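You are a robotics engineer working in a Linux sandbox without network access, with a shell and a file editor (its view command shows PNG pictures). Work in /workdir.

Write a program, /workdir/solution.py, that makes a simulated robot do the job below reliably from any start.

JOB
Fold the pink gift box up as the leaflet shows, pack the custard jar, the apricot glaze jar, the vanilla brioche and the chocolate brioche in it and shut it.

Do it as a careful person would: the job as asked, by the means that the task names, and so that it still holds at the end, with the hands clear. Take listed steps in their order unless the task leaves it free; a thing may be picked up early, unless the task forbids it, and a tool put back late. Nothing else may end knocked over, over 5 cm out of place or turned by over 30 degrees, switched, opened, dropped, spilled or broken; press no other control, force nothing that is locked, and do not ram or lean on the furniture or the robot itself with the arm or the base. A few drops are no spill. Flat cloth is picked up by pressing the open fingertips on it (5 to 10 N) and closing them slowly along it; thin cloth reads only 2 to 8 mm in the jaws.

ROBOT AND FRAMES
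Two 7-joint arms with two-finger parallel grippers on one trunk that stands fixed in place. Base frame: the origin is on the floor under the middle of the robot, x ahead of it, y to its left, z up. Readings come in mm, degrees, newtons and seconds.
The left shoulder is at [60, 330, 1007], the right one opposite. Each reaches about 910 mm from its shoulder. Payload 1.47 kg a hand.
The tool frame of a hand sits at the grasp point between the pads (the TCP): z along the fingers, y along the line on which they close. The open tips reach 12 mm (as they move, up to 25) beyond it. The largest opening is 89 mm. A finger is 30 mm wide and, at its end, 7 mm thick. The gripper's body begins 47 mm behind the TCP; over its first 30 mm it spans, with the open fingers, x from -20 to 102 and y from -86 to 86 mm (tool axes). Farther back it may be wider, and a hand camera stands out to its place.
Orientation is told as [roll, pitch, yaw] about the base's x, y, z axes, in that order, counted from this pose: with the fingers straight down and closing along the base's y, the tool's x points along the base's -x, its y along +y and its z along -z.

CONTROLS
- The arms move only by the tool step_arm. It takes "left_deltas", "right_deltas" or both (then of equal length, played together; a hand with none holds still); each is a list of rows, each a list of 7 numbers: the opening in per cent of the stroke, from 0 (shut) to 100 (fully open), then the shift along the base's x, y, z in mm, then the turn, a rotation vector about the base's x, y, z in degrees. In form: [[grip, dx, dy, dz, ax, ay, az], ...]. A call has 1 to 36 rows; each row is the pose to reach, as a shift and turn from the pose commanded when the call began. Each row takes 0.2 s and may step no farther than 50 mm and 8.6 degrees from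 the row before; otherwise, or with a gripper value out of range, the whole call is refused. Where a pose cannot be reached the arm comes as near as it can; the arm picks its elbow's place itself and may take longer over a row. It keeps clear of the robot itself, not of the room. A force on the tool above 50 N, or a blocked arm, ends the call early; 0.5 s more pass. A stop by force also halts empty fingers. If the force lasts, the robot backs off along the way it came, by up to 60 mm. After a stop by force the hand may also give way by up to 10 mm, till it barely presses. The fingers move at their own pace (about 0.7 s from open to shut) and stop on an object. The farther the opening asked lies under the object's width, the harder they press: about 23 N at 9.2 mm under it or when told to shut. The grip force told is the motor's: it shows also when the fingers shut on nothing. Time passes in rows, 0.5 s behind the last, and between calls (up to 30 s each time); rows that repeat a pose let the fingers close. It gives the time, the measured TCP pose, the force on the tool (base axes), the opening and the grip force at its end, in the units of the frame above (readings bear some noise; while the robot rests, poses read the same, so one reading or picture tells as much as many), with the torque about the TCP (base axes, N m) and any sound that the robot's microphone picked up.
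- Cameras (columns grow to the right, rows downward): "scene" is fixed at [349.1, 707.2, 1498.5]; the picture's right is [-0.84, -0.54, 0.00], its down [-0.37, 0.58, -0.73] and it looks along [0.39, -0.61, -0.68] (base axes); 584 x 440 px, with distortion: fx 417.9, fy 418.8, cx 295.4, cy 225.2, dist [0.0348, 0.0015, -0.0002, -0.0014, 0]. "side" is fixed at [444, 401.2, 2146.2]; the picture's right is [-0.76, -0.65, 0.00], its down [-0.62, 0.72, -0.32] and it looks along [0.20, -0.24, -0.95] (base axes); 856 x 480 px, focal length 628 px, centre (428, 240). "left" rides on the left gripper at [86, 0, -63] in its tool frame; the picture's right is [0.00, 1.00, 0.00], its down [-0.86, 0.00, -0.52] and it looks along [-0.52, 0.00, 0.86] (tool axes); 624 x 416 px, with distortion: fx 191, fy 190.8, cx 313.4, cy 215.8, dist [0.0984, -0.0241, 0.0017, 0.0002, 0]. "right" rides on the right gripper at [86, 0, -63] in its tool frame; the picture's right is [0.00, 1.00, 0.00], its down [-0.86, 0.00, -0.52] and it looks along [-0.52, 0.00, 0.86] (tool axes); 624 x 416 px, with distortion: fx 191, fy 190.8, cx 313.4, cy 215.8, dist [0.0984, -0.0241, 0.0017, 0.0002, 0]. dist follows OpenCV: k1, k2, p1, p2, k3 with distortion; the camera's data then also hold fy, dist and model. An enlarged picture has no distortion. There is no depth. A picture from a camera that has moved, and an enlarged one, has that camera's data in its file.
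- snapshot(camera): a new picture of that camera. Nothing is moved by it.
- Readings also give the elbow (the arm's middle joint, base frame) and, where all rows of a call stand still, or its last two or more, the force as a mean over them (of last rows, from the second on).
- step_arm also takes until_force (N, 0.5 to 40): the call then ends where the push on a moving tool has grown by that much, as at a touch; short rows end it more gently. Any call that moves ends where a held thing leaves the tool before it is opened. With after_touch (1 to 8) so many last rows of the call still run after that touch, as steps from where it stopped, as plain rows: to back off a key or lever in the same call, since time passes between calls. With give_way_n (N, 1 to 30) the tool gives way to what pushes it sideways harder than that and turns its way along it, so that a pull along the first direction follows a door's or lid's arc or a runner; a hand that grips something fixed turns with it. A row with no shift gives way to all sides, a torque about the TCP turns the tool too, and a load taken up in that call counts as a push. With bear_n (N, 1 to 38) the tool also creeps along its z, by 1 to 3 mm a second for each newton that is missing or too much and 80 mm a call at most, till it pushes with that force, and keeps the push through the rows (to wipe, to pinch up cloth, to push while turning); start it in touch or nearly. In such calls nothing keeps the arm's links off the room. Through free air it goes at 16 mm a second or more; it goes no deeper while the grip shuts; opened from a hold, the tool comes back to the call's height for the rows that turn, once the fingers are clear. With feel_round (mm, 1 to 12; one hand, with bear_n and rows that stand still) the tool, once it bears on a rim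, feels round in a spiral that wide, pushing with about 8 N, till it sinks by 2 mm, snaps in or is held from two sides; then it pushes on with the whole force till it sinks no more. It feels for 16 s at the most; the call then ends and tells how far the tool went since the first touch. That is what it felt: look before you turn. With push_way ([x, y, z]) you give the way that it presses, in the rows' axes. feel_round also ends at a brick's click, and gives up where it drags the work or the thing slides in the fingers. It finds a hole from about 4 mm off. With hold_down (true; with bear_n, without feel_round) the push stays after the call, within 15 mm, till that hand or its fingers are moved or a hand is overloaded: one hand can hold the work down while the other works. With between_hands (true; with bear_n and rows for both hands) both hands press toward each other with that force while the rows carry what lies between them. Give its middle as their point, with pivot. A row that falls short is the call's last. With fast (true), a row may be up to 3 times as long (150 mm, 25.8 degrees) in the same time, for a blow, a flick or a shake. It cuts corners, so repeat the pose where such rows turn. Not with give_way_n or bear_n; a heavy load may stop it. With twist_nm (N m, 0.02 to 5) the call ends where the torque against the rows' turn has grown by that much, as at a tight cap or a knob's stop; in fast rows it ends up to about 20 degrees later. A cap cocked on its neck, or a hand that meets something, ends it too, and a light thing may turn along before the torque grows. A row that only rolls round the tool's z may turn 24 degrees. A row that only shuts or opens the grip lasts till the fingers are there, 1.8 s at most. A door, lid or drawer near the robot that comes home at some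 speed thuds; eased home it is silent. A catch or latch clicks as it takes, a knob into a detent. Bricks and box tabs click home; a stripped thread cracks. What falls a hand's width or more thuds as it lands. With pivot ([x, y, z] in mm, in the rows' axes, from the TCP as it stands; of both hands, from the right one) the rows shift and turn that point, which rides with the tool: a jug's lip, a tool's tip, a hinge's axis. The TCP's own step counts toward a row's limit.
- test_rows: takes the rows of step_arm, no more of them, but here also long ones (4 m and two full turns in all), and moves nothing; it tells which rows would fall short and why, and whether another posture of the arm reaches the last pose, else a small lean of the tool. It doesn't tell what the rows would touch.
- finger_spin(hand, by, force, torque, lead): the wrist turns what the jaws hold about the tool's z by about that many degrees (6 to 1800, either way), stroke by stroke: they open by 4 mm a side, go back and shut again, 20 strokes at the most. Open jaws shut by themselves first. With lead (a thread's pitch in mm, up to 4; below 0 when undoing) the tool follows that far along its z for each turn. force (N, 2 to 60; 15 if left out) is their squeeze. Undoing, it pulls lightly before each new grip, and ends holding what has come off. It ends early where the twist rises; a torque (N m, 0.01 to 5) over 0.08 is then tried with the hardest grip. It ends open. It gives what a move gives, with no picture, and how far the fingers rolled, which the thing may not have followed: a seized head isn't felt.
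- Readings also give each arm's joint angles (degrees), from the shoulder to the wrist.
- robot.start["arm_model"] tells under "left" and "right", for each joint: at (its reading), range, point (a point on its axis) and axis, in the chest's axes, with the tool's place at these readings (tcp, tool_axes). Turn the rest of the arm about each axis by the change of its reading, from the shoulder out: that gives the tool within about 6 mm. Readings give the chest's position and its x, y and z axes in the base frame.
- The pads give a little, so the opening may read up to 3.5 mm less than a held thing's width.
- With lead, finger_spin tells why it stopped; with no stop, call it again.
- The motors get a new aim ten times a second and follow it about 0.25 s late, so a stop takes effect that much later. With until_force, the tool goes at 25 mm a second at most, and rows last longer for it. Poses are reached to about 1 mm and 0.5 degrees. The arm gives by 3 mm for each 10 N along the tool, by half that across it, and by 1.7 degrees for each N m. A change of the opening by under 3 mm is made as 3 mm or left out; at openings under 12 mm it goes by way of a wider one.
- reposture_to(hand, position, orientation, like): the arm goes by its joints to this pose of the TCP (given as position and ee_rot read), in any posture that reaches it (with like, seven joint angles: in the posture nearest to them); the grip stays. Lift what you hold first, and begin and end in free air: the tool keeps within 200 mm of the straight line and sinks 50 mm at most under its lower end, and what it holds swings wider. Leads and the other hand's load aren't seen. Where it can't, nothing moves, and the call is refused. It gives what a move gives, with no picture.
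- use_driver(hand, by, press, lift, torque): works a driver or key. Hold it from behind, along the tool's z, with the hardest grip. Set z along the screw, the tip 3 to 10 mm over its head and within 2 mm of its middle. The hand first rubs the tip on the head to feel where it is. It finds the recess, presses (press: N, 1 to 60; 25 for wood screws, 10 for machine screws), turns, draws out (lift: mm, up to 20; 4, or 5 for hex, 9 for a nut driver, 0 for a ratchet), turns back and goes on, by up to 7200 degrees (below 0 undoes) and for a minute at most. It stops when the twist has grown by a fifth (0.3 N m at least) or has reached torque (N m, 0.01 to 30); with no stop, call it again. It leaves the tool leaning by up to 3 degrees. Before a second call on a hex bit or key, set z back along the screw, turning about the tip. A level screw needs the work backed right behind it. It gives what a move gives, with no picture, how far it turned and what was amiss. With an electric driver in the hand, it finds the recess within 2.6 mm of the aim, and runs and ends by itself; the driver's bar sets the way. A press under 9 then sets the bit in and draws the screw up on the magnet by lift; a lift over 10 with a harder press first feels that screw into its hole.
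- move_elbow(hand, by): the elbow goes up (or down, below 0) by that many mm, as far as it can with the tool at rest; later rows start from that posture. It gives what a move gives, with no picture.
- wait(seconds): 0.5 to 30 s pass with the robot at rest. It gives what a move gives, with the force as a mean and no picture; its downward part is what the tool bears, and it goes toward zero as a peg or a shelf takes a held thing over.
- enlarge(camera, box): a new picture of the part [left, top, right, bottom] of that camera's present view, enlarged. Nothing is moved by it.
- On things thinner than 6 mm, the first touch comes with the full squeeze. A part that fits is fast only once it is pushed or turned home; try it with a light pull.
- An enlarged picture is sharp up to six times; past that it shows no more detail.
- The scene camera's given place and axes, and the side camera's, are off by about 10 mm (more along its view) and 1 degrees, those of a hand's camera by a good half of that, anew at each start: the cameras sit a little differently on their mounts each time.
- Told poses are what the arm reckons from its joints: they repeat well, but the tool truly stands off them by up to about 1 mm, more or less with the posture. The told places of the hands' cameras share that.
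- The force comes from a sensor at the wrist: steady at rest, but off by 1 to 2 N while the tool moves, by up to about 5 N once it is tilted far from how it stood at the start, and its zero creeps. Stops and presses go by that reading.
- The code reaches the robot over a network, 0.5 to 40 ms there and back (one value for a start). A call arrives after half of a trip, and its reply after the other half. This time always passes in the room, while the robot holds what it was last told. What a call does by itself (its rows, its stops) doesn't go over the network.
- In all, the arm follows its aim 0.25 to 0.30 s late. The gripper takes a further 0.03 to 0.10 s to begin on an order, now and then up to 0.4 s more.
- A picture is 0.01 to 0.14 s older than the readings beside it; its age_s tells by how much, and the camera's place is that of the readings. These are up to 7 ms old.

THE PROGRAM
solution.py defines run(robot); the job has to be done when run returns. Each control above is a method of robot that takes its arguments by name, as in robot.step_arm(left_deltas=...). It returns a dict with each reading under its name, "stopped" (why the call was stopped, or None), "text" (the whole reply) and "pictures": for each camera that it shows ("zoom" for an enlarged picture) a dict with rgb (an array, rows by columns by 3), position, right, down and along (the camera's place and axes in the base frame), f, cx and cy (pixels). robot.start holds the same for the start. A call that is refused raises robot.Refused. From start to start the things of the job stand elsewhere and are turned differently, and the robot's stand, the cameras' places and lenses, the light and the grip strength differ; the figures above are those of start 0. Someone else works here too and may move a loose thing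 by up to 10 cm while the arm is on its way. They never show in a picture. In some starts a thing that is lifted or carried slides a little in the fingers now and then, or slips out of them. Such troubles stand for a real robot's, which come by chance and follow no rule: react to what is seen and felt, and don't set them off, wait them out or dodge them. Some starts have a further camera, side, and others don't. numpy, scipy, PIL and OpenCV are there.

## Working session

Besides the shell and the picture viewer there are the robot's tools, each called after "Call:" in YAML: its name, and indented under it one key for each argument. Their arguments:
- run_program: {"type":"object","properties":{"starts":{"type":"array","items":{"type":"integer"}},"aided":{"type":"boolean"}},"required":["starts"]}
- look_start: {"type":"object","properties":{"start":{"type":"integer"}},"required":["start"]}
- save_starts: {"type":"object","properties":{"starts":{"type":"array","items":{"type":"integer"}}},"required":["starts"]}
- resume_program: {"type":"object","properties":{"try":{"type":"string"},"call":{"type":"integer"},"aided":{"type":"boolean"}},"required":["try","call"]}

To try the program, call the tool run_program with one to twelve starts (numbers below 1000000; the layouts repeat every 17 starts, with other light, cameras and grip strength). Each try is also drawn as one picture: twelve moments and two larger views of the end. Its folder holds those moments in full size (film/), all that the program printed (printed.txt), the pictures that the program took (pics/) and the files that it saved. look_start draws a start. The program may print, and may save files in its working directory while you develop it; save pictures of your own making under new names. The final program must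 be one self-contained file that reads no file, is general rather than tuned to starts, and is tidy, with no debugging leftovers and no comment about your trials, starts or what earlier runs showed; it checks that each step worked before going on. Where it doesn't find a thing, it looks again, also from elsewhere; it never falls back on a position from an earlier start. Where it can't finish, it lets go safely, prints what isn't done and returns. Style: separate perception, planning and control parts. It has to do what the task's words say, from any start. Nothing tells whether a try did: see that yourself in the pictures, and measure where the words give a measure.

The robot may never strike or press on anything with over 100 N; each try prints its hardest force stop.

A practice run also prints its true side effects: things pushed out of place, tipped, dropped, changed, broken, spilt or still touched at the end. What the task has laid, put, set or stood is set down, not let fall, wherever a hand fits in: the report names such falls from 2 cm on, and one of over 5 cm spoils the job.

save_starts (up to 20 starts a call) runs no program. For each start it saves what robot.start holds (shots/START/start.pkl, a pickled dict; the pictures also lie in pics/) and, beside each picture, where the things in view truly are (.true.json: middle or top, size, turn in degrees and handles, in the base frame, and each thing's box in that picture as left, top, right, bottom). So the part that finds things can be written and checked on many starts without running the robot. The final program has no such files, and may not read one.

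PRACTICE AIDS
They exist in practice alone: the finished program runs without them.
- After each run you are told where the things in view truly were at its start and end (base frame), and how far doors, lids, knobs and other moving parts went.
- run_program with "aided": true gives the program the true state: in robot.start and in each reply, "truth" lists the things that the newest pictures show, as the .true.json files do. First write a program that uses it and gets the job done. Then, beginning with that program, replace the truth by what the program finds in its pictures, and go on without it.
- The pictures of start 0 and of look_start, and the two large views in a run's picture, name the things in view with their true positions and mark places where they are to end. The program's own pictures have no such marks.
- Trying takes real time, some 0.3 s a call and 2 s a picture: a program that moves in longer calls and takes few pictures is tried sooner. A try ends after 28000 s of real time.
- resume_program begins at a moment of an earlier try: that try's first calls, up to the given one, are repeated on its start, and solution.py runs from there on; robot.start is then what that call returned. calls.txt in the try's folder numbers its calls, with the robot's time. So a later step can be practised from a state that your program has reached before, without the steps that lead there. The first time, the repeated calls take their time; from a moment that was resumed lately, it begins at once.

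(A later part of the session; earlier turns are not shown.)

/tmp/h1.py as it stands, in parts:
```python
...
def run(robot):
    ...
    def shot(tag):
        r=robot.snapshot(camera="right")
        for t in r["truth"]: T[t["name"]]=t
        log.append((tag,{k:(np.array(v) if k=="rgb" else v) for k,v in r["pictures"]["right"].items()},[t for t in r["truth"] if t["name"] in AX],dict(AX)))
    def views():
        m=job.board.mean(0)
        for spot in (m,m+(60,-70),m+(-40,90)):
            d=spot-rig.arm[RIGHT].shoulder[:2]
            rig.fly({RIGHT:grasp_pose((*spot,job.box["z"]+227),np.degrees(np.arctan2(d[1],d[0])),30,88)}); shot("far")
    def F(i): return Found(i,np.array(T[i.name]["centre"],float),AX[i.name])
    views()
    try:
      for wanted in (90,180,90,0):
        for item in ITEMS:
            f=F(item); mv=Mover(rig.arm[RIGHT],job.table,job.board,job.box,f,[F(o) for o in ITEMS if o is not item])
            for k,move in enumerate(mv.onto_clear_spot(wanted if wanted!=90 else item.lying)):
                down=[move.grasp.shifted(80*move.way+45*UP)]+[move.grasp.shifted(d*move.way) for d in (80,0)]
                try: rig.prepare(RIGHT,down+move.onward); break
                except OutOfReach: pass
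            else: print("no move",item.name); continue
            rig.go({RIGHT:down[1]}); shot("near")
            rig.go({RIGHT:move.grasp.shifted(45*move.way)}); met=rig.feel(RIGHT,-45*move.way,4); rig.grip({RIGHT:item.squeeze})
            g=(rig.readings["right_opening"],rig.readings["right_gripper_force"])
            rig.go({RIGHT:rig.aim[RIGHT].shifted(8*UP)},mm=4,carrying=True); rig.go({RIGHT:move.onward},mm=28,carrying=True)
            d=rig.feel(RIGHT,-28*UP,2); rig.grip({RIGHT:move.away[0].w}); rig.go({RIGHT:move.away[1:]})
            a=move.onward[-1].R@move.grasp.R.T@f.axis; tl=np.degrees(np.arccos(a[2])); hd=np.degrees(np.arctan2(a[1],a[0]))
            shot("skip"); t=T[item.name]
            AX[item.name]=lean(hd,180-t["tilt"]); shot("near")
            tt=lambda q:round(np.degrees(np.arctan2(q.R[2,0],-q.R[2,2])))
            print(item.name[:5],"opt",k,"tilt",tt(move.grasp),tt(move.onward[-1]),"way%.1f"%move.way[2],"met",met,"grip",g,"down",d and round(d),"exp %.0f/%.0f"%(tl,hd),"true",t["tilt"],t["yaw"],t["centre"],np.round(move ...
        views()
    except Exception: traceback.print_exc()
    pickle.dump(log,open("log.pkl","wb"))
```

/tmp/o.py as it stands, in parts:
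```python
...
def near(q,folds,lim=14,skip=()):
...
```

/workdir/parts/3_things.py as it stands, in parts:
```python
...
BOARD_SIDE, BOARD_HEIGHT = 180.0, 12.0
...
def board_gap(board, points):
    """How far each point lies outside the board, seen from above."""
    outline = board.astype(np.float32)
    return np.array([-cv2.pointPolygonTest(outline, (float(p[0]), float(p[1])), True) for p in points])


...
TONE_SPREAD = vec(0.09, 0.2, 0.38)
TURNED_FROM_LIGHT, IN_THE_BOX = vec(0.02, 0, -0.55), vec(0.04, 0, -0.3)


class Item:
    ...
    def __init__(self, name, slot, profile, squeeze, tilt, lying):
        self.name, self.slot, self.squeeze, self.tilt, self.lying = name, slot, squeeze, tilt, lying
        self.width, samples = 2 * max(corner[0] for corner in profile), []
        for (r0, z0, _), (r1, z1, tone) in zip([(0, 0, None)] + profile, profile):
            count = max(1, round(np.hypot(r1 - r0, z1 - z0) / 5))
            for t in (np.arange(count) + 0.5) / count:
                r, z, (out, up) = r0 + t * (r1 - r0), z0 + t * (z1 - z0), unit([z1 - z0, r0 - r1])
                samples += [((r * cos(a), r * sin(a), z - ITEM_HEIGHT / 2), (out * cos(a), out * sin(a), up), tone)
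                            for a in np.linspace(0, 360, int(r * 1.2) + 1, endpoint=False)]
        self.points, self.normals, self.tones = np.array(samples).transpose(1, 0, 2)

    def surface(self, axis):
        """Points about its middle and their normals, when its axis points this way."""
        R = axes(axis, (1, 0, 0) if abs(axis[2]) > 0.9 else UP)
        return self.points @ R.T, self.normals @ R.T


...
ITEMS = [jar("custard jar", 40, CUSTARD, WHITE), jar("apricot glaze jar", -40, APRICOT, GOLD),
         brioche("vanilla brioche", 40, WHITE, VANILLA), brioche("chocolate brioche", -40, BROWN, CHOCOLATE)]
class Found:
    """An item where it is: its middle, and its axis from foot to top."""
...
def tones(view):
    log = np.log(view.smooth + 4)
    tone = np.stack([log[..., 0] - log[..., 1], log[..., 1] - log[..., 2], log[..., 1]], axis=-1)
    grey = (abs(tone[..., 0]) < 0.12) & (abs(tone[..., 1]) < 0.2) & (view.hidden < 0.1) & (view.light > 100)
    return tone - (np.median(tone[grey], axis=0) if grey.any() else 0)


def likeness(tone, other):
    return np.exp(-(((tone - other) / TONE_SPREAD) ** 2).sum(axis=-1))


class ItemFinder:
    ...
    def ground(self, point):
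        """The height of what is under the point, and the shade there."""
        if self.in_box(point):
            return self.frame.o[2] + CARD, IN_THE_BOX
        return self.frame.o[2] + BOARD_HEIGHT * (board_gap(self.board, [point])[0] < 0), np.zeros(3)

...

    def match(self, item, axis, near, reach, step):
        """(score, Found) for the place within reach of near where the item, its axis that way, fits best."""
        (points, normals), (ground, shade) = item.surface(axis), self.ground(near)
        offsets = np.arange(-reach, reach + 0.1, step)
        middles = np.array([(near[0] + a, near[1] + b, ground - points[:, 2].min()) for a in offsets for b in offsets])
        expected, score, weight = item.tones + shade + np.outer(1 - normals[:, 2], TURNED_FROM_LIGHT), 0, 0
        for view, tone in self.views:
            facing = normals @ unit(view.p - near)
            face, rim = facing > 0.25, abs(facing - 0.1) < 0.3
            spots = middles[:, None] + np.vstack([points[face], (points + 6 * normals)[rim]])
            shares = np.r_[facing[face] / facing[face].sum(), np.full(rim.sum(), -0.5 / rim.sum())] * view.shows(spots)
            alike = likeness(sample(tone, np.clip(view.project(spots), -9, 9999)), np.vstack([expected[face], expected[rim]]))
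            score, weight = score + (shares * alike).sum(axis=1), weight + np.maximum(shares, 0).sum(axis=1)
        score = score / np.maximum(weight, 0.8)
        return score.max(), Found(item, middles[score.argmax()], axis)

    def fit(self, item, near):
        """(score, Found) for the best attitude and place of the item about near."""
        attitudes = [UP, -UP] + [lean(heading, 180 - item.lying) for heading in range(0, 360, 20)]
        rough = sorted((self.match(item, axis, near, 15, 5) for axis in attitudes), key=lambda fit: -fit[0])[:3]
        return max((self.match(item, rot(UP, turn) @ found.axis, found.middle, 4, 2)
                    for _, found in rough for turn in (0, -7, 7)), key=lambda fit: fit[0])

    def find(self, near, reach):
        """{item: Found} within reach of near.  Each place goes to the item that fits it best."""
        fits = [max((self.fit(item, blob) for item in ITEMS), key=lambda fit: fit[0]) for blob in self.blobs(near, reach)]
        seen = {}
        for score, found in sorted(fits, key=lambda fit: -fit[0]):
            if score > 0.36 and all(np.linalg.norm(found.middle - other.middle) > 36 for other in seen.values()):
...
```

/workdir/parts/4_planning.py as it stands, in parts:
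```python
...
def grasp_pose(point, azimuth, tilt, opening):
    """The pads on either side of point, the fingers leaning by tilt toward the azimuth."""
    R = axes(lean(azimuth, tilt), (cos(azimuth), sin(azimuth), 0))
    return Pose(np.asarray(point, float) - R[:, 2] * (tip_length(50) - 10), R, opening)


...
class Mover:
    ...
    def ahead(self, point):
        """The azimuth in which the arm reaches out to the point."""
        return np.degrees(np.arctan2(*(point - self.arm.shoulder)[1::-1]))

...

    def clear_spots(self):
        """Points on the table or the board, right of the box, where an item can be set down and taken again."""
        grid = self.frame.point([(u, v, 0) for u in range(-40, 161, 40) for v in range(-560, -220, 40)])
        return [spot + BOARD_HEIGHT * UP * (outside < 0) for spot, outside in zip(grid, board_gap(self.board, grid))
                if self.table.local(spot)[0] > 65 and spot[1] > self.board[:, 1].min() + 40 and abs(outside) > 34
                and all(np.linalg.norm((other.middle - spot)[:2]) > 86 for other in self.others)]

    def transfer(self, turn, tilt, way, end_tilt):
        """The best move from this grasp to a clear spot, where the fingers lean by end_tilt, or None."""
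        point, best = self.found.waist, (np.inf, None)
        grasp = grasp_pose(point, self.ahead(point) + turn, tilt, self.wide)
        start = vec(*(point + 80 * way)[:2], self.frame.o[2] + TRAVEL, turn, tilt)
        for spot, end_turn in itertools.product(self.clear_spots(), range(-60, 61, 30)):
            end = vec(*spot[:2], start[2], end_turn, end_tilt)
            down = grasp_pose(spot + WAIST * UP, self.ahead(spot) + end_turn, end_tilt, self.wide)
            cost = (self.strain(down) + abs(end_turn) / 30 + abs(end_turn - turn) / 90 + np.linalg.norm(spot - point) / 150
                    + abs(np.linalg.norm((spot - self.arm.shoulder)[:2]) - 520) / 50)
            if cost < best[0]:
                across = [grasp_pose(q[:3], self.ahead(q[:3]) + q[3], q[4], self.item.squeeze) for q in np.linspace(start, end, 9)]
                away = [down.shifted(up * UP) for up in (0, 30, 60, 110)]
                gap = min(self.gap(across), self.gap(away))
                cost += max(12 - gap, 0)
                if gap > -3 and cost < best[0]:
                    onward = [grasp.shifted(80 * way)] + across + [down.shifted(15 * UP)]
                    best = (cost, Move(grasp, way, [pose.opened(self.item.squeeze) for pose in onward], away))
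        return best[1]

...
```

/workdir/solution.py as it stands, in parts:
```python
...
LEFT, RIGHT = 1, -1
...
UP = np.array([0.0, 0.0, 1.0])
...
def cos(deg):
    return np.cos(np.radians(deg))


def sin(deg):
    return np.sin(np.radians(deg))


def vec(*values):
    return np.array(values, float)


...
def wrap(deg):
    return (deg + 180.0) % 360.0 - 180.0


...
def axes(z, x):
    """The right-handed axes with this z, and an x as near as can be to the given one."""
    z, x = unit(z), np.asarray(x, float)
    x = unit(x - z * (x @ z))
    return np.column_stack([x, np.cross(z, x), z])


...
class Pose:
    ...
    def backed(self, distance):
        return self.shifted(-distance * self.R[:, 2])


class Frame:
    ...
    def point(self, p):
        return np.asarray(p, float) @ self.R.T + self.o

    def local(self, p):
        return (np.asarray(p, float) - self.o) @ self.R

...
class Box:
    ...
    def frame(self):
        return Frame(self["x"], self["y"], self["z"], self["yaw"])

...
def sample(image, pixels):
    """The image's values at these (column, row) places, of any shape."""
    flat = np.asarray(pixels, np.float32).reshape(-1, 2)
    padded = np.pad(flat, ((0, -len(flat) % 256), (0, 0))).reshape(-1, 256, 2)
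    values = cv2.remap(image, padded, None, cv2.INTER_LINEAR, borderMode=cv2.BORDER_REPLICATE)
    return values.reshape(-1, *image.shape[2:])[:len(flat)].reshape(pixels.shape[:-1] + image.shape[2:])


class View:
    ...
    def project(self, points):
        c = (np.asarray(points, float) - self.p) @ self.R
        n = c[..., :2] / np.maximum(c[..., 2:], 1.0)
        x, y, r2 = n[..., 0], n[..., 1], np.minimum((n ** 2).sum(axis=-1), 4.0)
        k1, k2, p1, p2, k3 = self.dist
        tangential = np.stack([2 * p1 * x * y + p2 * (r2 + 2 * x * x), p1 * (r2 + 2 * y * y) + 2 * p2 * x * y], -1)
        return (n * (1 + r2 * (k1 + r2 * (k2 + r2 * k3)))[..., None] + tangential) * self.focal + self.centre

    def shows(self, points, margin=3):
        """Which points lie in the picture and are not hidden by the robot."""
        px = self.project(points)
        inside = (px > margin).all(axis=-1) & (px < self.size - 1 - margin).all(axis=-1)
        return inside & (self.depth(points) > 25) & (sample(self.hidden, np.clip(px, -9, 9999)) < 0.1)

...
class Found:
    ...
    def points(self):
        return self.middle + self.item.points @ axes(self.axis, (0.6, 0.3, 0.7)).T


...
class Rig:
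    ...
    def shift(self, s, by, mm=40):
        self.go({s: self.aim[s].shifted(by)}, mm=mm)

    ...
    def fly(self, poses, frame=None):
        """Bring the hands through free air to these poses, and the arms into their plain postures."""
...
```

```bash
cd /workdir && python3 - <<'E'
p='parts/3_things.py'; s=open(p).read()
old=s[s.index('    def match('):s.index('    def fit(')]
new='''    def match(self, item, axis, near, reach, step):
        """(score, Found) for the place within reach of near where the item, its axis that way, fits best.

        Each of its parts has to show its tone, and more so than a ring around the item does.
        """
        (points, normals), (ground, shade) = item.surface(axis), self.ground(near)
        offsets = np.arange(-reach, reach + 0.1, step)
        middles = np.array([(near[0] + a, near[1] + b, ground - points[:, 2].min()) for a in offsets for b in offsets])
        expected, contrast, area = item.tones + shade + np.outer(1 - normals[:, 2], TURNED_FROM_LIGHT), 0, 1e-6
        for view, tone in self.views:
            eye = axes(view.p - near, (1, 0, 0))
            face = normals @ eye[:, 2] > 0.25
            shares = item.parts[face] * (normals[face] @ eye[:, 2:])
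            shares /= shares.sum()
            around = RING @ eye[:, :2].T
            spots = middles[:, None] + np.vstack([points[face], around * ((points @ around.T).max(axis=0) + 6)[:, None]])
            shown, seen = sample(tone, np.clip(view.project(spots), -9, 9999)), view.shows(spots)
            inside, ring = slice(None, -len(RING)), slice(-len(RING), None)
            usual = shares.T @ expected[face] / (shares.sum(axis=0)[:, None] + 1e-6)
            outside = (seen[:, ring, None] * likeness(shown[:, ring, None], usual)).sum(axis=1)
            outside /= np.maximum(seen[:, ring].sum(axis=1), 1)[:, None]
            contrast += (seen[:, inside] * likeness(shown[:, inside], expected[face])) @ shares - outside * (seen[:, inside] @ shares)
            area += seen[:, inside] @ shares
        total = area.sum(axis=1)
        score = np.exp((area * np.log(np.maximum(contrast / area, 0.08))).sum(axis=1) / total) * np.minimum(total / 0.8, 1)
        return score.max(), Found(item, middles[score.argmax()], axis)

'''
s=s.replace(old,new)
s=s.replace('''.transpose(1, 0, 2)
''','''.transpose(1, 0, 2)
        self.parts = (self.tones[:, None] == np.unique(self.tones, axis=0)).all(axis=2)
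''')
s=s.replace('''vec(0.04, 0, -0.3)
''','''vec(0.04, 0, -0.3)
RING = np.array([(cos(a), sin(a)) for a in range(0, 360, 15)])
''')
open(p,'w').write(s)
p='parts/4_planning.py'; s=open(p).read()
old=s[s.index('    def clear_spots('):s.index('    def transfer(')]
new='''    @functools.cached_property
    def clear_spots(self):
        """Points on the table or the board, right of the box, where an item can be set down and taken again."""
        grid = self.frame.point([(u, v, 0) for u in range(-60, 181, 24) for v in range(-560, -205, 25)])
        return [spot + BOARD_HEIGHT * UP * (outside < 0) for spot, outside in zip(grid, board_gap(self.board, grid))
                if self.table.local(spot)[0] > 60 and spot[1] > self.board[:, 1].min() + 30 and not -27 < outside < 38
                and all(np.linalg.norm((other.middle - spot)[:2]) > 80 for other in self.others)]

'''
s=s.replace(old,new).replace("self.clear_spots()","self.clear_spots")
open(p,'w').write(s)
s=open('/tmp/h1.py').read()
s=s.replace('''    def views():
        m=job.board.mean(0)
        for spot in (m,m+(60,-70),m+(-40,90)):''','''    def views(m=None):
        if m is None: m=np.mean([T[i.name]["centre"][:2] for i in ITEMS if i.name in T] or [job.board.mean(0)],axis=0)
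        for spot in (m+(-10,-60),m+(50,20),m+(-50,70)):''')
s=s.replace('''shot("skip"); t=T[item.name]''','''rig.shift(RIGHT,90*UP); e=move.away[0].p; rig.fly({RIGHT:grasp_pose((*e[:2],job.box["z"]+227),mv.ahead(e),30,88)}); shot("skip"); t=T[item.name]
            if 5<t["tilt"]<175: hd=min((t["yaw"]+90,t["yaw"]-90),key=lambda h:abs(wrap(h-hd))) if abs(wrap(2*(t["yaw"]+90-hd)))<60 else hd''').replace('''t["tilt"]); shot("near")''','''t["tilt"]); shot("over")''')
s=s.replace("(90,180,90,0)","(90,180,0,0)")
s=s.replace('''"met",met,"grip",g,"down",d and round(d),''','''met,g,d and round(d),''').replace(''',t["centre"],np.round(move.away[0].backed(-13).p))''',''',np.round(t["centre"]-move.away[0].backed(-13).p).astype(int))''')
open('/tmp/h1.py','w').write(s)
E
cat parts/[1-7]_*.py /tmp/h1.py > solution.py; python3 -m py_compile solution.py
```

```text
(no output)
```

Call:
run_program:
  starts: [8,13]
  aided: true

```text
start 8: the program ran to its end; ended at 520 s after 325 calls; force stops 0; side effects: none; picture: runs/093_start8/film.png
truly, at the start (base frame, mm): pink gift box middle [523.0, 218.0, 741.0], turned -128.0 degrees; custard jar middle [641.0, -337.0, 774.0], turned -53.0 degrees; pink gift box inside top [526.0, 215.0, 743.0], turned -128.0 degrees; apricot glaze jar middle [658.0, -211.0, 774.0], turned -53.0 degrees; vanilla brioche middle [587.0, -266.0, 774.0], turned 127.0 degrees; chocolate brioche middle [713.0, -282.0, 774.0], turned 127.0 degrees; pink gift box right outer wall middle [437.0, 108.0, 741.0], turned to 0.0 degrees (shut 90.0, open 0.0); pink gift box right wall top middle [414.0, 77.0, 741.0], turned to 0.0 degrees (shut 90.0, open 0.0); pink gift box right front ear middle [366.0, 176.0, 741.0], turned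 to -0.0 degrees (shut 90.0, open 0.0); pink gift box right inner wall middle [390.0, 47.0, 741.0], turned to 0.0 degrees (shut 90.0, open 0.0); pink gift box right back ear middle [521.0, 56.0, 741.0], turned to 0.0 degrees (shut 90.0, open 0.0); pink gift box front wall middle [444.0, 279.0, 741.0], turned to 0.0 degrees (shut 90.0, open 0.0); pink gift box back wall middle [601.0, 157.0, 741.0], turned to -0.0 degrees (shut 90.0, open 0.0); small serving board middle [650.0, -274.0, 746.0], turned -53.0 degrees; pink gift box right lid wing middle [606.0, 3.0, 741.0], turned to 0.0 degrees (shut 90.0, open 0.0); pink gift box lid middle [679.0, 97.0, 741.0], turned to 0.0 degrees (shut 90.0, open 0.0)
truly, at the end (base frame, mm): pink gift box middle [523.0, 218.0, 742.0], turned -128.0 degrees; custard jar middle [525.0, -58.0, 762.0], turned 91.0 degrees; pink gift box inside top [526.0, 216.0, 743.0], turned -128.0 degrees; apricot glaze jar middle [444.0, 11.0, 765.0], turned -132.0 degrees; vanilla brioche middle [450.0, -89.0, 762.0], turned 58.0 degrees; chocolate brioche middle [425.0, -198.0, 765.0], turned -43.0 degrees; pink gift box right inner wall middle [390.0, 48.0, 741.0], turned to 0.0 degrees (shut 90.0, open 0.0); pink gift box right wall top middle [414.0, 78.0, 742.0], turned to -0.0 degrees (shut 90.0, open 0.0); pink gift box right outer wall middle [437.0, 109.0, 742.0], turned to 0.0 degrees (shut 90.0, open 0.0); pink gift box right back ear middle [521.0, 56.0, 742.0], turned to 0.0 degrees (shut 90.0, open 0.0); pink gift box right front ear middle [366.0, 177.0, 742.0], turned to 0.0 degrees (shut 90.0, open 0.0); pink gift box right lid wing middle [606.0, 3.0, 742.0], turned to 0.0 degrees (shut 90.0, open 0.0); pink gift box back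 wall middle [601.0, 157.0, 741.0], turned to 0.0 degrees (shut 90.0, open 0.0); pink gift box lid middle [679.0, 97.0, 742.0], turned to 0.0 degrees (shut 90.0, open 0.0); pink gift box front wall middle [445.0, 279.0, 742.0], turned to 0.0 degrees (shut 90.0, open 0.0); pink gift box left front ear middle [524.0, 380.0, 742.0], turned to 0.0 degrees (shut 90.0, open 0.0)
truly, parts that move: pink gift box right outer wall turns from 90 (shut) to 0 (open) degrees: 0 at the start, 0 to 0 on the way, 0 at the end; pink gift box right wall top turns from 90 (shut) to 0 (open) degrees: 0 at the start, 0 to 0 on the way, -0 at the end; pink gift box right front ear turns from 90 (shut) to 0 (open) degrees: -0 at the start, -0 to -0 on the way, 0 at the end; pink gift box right inner wall turns from 90 (shut) to 0 (open) degrees: 0 at the start, 0 to 0 on the way, 0 at the end; pink gift box right back ear turns from 90 (shut) to 0 (open) degrees: 0 at the start, 0 to 0 on the way, 0 at the end; pink gift box front wall turns from 90 (shut) to 0 (open) degrees: 0 at the start, 0 to 0 on the way, 0 at the end; pink gift box back wall turns from 90 (shut) to 0 (open) degrees: -0 at the start, -0 to -0 on the way, 0 at the end; pink gift box right lid wing turns from 90 (shut) to 0 (open) degrees: 0 at the start, 0 to 0 on the way, 0 at the end
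custa opt 0 tilt -20 60 way1.0 None (44.5, 28.3) 15 exp 80/-153 true 90 -63.0 [ 2  5 -5]
apric opt 0 tilt 50 -30 way1.0 None (44.5, 27.7) 16 exp 80/38 true 91 -52.0 [ 2 -3 -5]
vanil opt 0 tilt -20 52 way1.0 None (47.2, 3.9) 16 exp 72/185 true 73 95.0 [ 6  1 -3]
choco opt 0 tilt 50 -22 way1.0 None (47.2, 4.3) 16 exp 72/31 true 73 121.0 [-5 -1 -3]
solution.py:2100: RuntimeWarning: invalid value encountered in arccos
  a=move.onward[-1].R@move.grasp.R.T@f.axis; tl=np.degrees(np.arccos(a[2])); hd=np.degrees(np.arctan2(a[1],a[0]))
custa opt 0 tilt -30 60 way1.0 None (43.9, 28.0) 13 exp nan/-46 true 180 -105.0 [-6  0 -5]
apric opt 0 tilt 60 -29 way1.0 None (43.9, 27.6) 22 exp 180/-50 true 91 -52.0 [ 2 -3 -5]
vanil opt 0 tilt -30 60 way1.0 None (46.8, 4.4) 24 exp 163/150 true 73 95.0 [ 44 -28  -3]
choco opt 0 tilt 60 -30 way1.0 None (47.2, 4.0) 24 exp 163/31 true 73 121.0 [-5 -1 -3]
custa opt 0 tilt -30 60 way1.0 None (44.5, 27.8) 19 exp 90/90 true 180 -105.0 [-6  0 -5]
apric opt 0 tilt -20 60 way1.0 None (44.5, 28.0) 7 exp 11/11 true 92 -79.0 [-4  1 -5]
vanil opt 0 tilt 50 -23 way1.0 None (46.4, 4.1) 11 exp nan/65 true 73 155.0 [ 2  2 -3]
choco opt 0 tilt -30 43 way1.0 None (47.5, 3.9) 9 exp 0/130 true 73 158.0 [-7 -8 -3]
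custa opt 0 tilt -30 60 way1.0 None (57.6, 27.4) 12 exp 90/90 true 91 91.0 [-10   2  -5]
apric opt 0 tilt -30 60 way1.0 None (44.8, 27.9) 12 exp 2/12 true 8 -132.0 [ 3 -2 -2]
vanil opt 0 tilt -20 53 way1.0 None (46.8, 3.9) 13 exp 0/-32 true 153 58.0 [-1  1 -5]
choco opt 0 tilt 40 -30 way1.0 None (46.4, 2.5) 12 exp 3/-133 true 72 -43.0 [-3  1 -2]

start 13: the program ran to its end; ended at 92 s after 58 calls; force stops 0; side effects: apricot glaze jar was let fall 2 cm into its place; picture: runs/093_start13/film.png
truly, at the start (base frame, mm): pink gift box middle [526.0, 304.0, 741.0], turned -103.0 degrees; custard jar middle [689.0, -92.0, 774.0], turned 33.0 degrees; pink gift box inside top [530.0, 303.0, 743.0], turned -103.0 degrees; apricot glaze jar middle [565.0, -65.0, 774.0], turned 33.0 degrees; vanilla brioche middle [613.0, -141.0, 774.0], turned -147.0 degrees; chocolate brioche middle [640.0, -16.0, 774.0], turned -147.0 degrees; pink gift box front wall middle [429.0, 326.0, 741.0], turned to 0.0 degrees (shut 90.0, open 0.0); pink gift box right front ear middle [402.0, 200.0, 741.0], turned to -0.0 degrees (shut 90.0, open 0.0); pink gift box right outer wall middle [495.0, 168.0, 741.0], turned to 0.0 degrees (shut 90.0, open 0.0); small serving board middle [627.0, -79.0, 746.0], turned 33.0 degrees; pink gift box left front ear middle [459.0, 451.0, 741.0], turned to -0.0 degrees (shut 90.0, open 0.0); pink gift box right wall top middle [487.0, 130.0, 741.0], turned to 0.0 degrees (shut 90.0, open 0.0); pink gift box right inner wall middle [478.0, 93.0, 741.0], turned to 0.0 degrees (shut 90.0, open 0.0); pink gift box left outer wall middle [557.0, 439.0, 741.0], turned to 0.0 degrees (shut 90.0, open 0.0); pink gift box back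 wall middle [623.0, 282.0, 741.0], turned to -0.0 degrees (shut 90.0, open 0.0); pink gift box right back ear middle [593.0, 157.0, 741.0], turned to 0.0 degrees (shut 90.0, open 0.0)
truly, at the end (base frame, mm): pink gift box middle [526.0, 304.0, 742.0], turned -103.0 degrees; custard jar middle [470.0, -2.0, 762.0], turned -51.0 degrees; pink gift box inside top [530.0, 303.0, 743.0], turned -103.0 degrees; apricot glaze jar middle [564.0, -66.0, 774.0], turned 35.0 degrees; vanilla brioche middle [613.0, -141.0, 774.0], turned -147.0 degrees; chocolate brioche middle [640.0, -16.0, 774.0], turned -147.0 degrees; small serving board middle [627.0, -79.0, 746.0], turned 33.0 degrees; pink gift box right inner wall middle [478.0, 93.0, 741.0], turned to -0.0 degrees (shut 90.0, open 0.0); pink gift box right wall top middle [487.0, 130.0, 742.0], turned to -0.0 degrees (shut 90.0, open 0.0); pink gift box right back ear middle [594.0, 157.0, 742.0], turned to 0.0 degrees (shut 90.0, open 0.0); pink gift box right outer wall middle [496.0, 168.0, 742.0], turned to -0.0 degrees (shut 90.0, open 0.0); pink gift box right lid wing middle [693.0, 144.0, 742.0], turned to 0.0 degrees (shut 90.0, open 0.0); pink gift box right front ear middle [402.0, 200.0, 742.0], turned to 0.0 degrees (shut 90.0, open 0.0); pink gift box left front ear middle [459.0, 451.0, 742.0], turned to 0.0 degrees (shut 90.0, open 0.0); pink gift box back wall middle [623.0, 282.0, 741.0], turned to -0.0 degrees (shut 90.0, open 0.0); pink gift box left wall top middle [566.0, 477.0, 742.0], turned to -0.0 degrees (shut 90.0, open 0.0)
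truly, parts that move: pink gift box front wall turns from 90 (shut) to 0 (open) degrees: 0 at the start, 0 to 0 on the way, 0 at the end; pink gift box right front ear turns from 90 (shut) to 0 (open) degrees: -0 at the start, -0 to -0 on the way, 0 at the end; pink gift box right outer wall turns from 90 (shut) to 0 (open) degrees: 0 at the start, 0 to 0 on the way, -0 at the end; pink gift box left front ear turns from 90 (shut) to 0 (open) degrees: -0 at the start, -0 to -0 on the way, 0 at the end; pink gift box right wall top turns from 90 (shut) to 0 (open) degrees: 0 at the start, 0 to 0 on the way, -0 at the end; pink gift box right inner wall turns from 90 (shut) to 0 (open) degrees: 0 at the start, 0 to 0 on the way, -0 at the end; pink gift box left outer wall turns from 90 (shut) to 0 (open) degrees: 0 at the start, 0 to 0 on the way, 0 at the end; pink gift box back wall turns from 90 (shut) to 0 (open) degrees: -0 at the start, -0 to -0 on the way, -0 at the end
custa opt 0 tilt 50 -30 way1.0 None (44.4, 25.3) 16 exp 80/39 true 90 -51.0 [ 0  0 -5]
Traceback (most recent call last):
  File "solution.py", line 2098, in run
    rig.go({RIGHT:rig.aim[RIGHT].shifted(8*UP)},mm=4,carrying=True); rig.go({RIGHT:move.onward},mm=28,carrying=True)
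                                                                     ~~~~~~^^^^^^^^^^^^^^^^^^^^^^^^^^^^^^^^^^^^^^^^^
  File "solution.py", line 1397, in go
    raise trouble_of(reply)
<run_path>.Slipped: a thing slipped
```

```bash
cd /workdir && ls && ls parts parts_088 && wc -l parts/* && cat build.sh && cat parts/dev.py
```

```text
__pycache__
build.sh
dry.py
ms.py
parts
parts_088
pics
reach.py
rep.py
runs
sheet.py
shots
solution.py
src
start0
view
parts:
1_geometry.py
2_perception.py
3_things.py
4_planning.py
5_control.py
6_job.py
7_run.py
dev.py

parts_088:
1_geometry.py
2_perception.py
3_things.py
4_planning.py
5_control.py
6_job.py
7_run.py
dev.py
   218 parts/1_geometry.py
   292 parts/2_perception.py
   213 parts/3_things.py
   500 parts/4_planning.py
   273 parts/5_control.py
   548 parts/6_job.py
    24 parts/7_run.py
    75 parts/dev.py
  2143 total
#!/bin/bash
# build.sh LAST [state.pkl]  -> development build ; build.sh final
cd /workdir
if [ "$1" = final ]; then cat parts/[1-7]_*.py > solution.py; else
cat parts/[1-7]_*.py parts/dev.py > solution.py
python3 -c "import sys; print('LAST=$1'); print('RESUME=',repr(open('$2','rb').read()) if '$2' else None)" >> solution.py
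[ -f /tmp/patch.py ] && cat /tmp/patch.py >> solution.py
fi
python3 -m py_compile solution.py && wc -l solution.py


# ---------------------------------------------------------------- development wrapper
import pickle, traceback, sys, os
TN={"front wall":"front","back wall":"back","lid":"lid","tuck flap":"tuck"}
for _s in SIDES:
    for a,b in (("front ear","front ear"),("back ear","back ear"),("lid wing","wing"),("outer wall","outer"),("wall top","top"),("inner wall","inner")): TN[f"{NAME[_s]} {a}"]=(b,_s)
def short(k): return k if isinstance(k,str) else NAME[k[1]][0].upper()+"".join(w[0] for w in k[0].split())
FILM=None; RETRY=False; JOB=[]
class Spy:
    def __init__(s,robot): s.r=robot; s.start=robot.start; s.Refused=robot.Refused; s.truth={}; s.when={}; s.n=0; s.k=0; s.moved=0; s.see(robot.start)
    def see(s,r):
        for t in r.get("truth") or []:
            n=t["name"].replace("pink gift box","").strip() or "box"; n=TN.get(n,n); s.truth[n]=t; s.when[n]=s.n
    def __getattr__(s,name):
        def call(**k):
            try: r=getattr(s.r,name)(**k)
            except s.Refused as e: print("   refused",name,str(e)[:90]); s.n+=1; raise
            s.n+=1
            if name in("step_arm","reposture_to","wait"): s.moved=s.n
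            if name=="move_elbow": print("   elbow",k["hand"],np.round(r[k["hand"]+"_joint angles"]))
            s.see(r)
            ex=[l for l in r["text"].split("\n") if ("heard" in l or "stopped in" in l or "out of reach" in l or "fall short" in l) and "as much as was" not in l]
            if FILM and name in("step_arm","reposture_to") and FILM[0]<=s.k<FILM[1]:
                fr=[f for f in traceback.extract_stack() if f.name not in("call","go","shift","grip","feel","note","fly","prepare","reposture")][-1]
                px=JOB[0].scene.project(JOB[0].box.frame.point(FILM[2])); h=FILM[3]*JOB[0].scene.focal[0]/JOB[0].scene.depth(JOB[0].box.frame.point(FILM[2]))
                s.see(s.r.enlarge(camera="scene",box=[int(max(px[0]-h,0)),int(max(px[1]-h*.75,0)),int(px[0]+h),int(px[1]+h*.75)]))
                if not all(n in s.fresh() for n in FILM[4]): s.see(s.r.snapshot(camera="side" if "side" in s.start["pictures"] else "left"))
                print(f"   f{s.k} {name[:4]} L{fr.lineno}"," ".join(f"{short(n)}={s.truth[n]['now']:.0f}" if n!="box" else "box%d,%d,%d"%(*s.truth[n]['centre'][:2],s.truth[n]['yaw']+90) for n in FILM[4] if n in s.fresh()),*[np.round(r[h+"_wrist_force"]).astype(int) for h in("left","right")],*[round(r[h+"_opening"]) for h in("left","right")],*[round(r[h+"_position"][2],1) for h in("left","right")],*[np.round(r[h+"_joint angles"]).astype(int) for h in FILM[5:]])
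            if name in("step_arm","wait") and max(np.linalg.norm(r[h+"_wrist_force"]) for h in("left","right"))>27: print(f"   F #{s.r._n} L{[f.lineno for f in traceback.extract_stack() if f.name not in('call','go','shift','grip','feel','wait')][-1]}",*[np.round(r[h+"_wrist_force"]).astype(int) for h in("left","right")])
            s.k+=name in("step_arm","reposture_to")
            if ex: print(f"   #{s.r._n} {name[:4]}",re.sub(r"the commanded pose.*|\(1 is at the shoulder\)|row \d+, ","", " | ".join(ex))[:170])
            return r
        return call
    def fresh(s): return [k for k in s.truth if s.when[k]>=s.moved]
def tell(job,tag,folds=()):
    sp=job.rig.robot; b=job.box; o=f"{tag} #{sp.r._n} box {b['x']:.1f},{b['y']:.1f},{b['yaw']:.1f} ag%.2f/%d"%agreement(job.views,b)
    if "box" in sp.fresh():
        t=sp.truth["box"]; o+=f" err({b['x']-t['centre'][0]:.1f},{b['y']-t['centre'][1]:.1f},{wrap(b['yaw']-90-t['yaw']):.1f})"+(f" TILT{t['tilt']}" if t.get('tilt',0)>1 else "")
    for k in PANELS:
        t=sp.truth[k]["now"] if k in sp.fresh() and "now" in sp.truth[k] else None
        if k in folds: o+=f" {short(k)}={b[k]:.0f}"+(f"/{t:.0f}" if t is not None else "")
        elif t is not None and abs(t-b[k])>2.5: o+=f" ({short(k)}={b[k]:.0f}/{t:.0f})"
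    print(o)
def spy_on(job):
    g=job.glance
    def glance(folds=None):
        try: g(folds)
        finally: tell(job,"  see",folds or ())
    job.glance=glance
def peek(job,tag,*names):
    sp=job.rig.robot
    for cam in ("side","left","right","scene"):
        if all(n in sp.fresh() for n in names): break
        try: sp.snapshot(camera=cam)
        except Exception: pass
    print(f"  peek {tag} #{sp.r._n}"," ".join(f"{short(n)}={sp.truth[n]['now']:.1f}" for n in names if n in sp.fresh()),*[np.round(job.rig.force(s),1) for s in SIDES],[round(job.rig.measured(s).w,1) for s in SIDES])
def run(robot):
    job=Job(Spy(robot)); JOB.append(job); spy_on(job); steps=job.steps(); first=0
    if RESUME:
        d=pickle.loads(RESUME); first=d.pop("i"); job.rig.mounts=d.pop("mounts")
        job.box=Box(d.pop("box")); job.table=Frame(*d.pop("table")); pk=d.pop('pk',{}); job.packed={i:pk[i.name] for i in ITEMS if i.name in pk}; job.__dict__.update(d); job.scene=job.rig.snapshot("scene")
    lg=job.let_go
    def let_go():
        print("   TROUBLE at call",robot._n,"lines",[f.lineno for f in traceback.extract_tb(sys.exc_info()[2])][1:4])
        if not RETRY: raise KeyboardInterrupt
        lg()
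    job.let_go=let_go
    for i,(name,step,review) in list(enumerate(steps))[first:LAST]:
        try:
            if not carry_out(job,name,step,review): return
        except KeyboardInterrupt: return
        if i==0: tell(job,"survey"); print("   z %.1f edge %.1f yaw %.1f"%(job.box["z"],job.table.o[0],job.table.yaw),np.round(job.board.mean(0)),[(c[0],np.round(m,1).tolist()) for c,m in job.rig.mounts.items()])
        pickle.dump(dict(i=i+1,mounts=job.rig.mounts,box=job.box.values,table=(*job.table.o,job.table.yaw),board=job.board,pk={i.name:f for i,f in job.packed.items()}),open(f"state{i+1}.pkl","wb"))
        print(f"== {i+1} done: {name} resume {robot._n-1} t={job.rig.readings['time']:.0f}")
```

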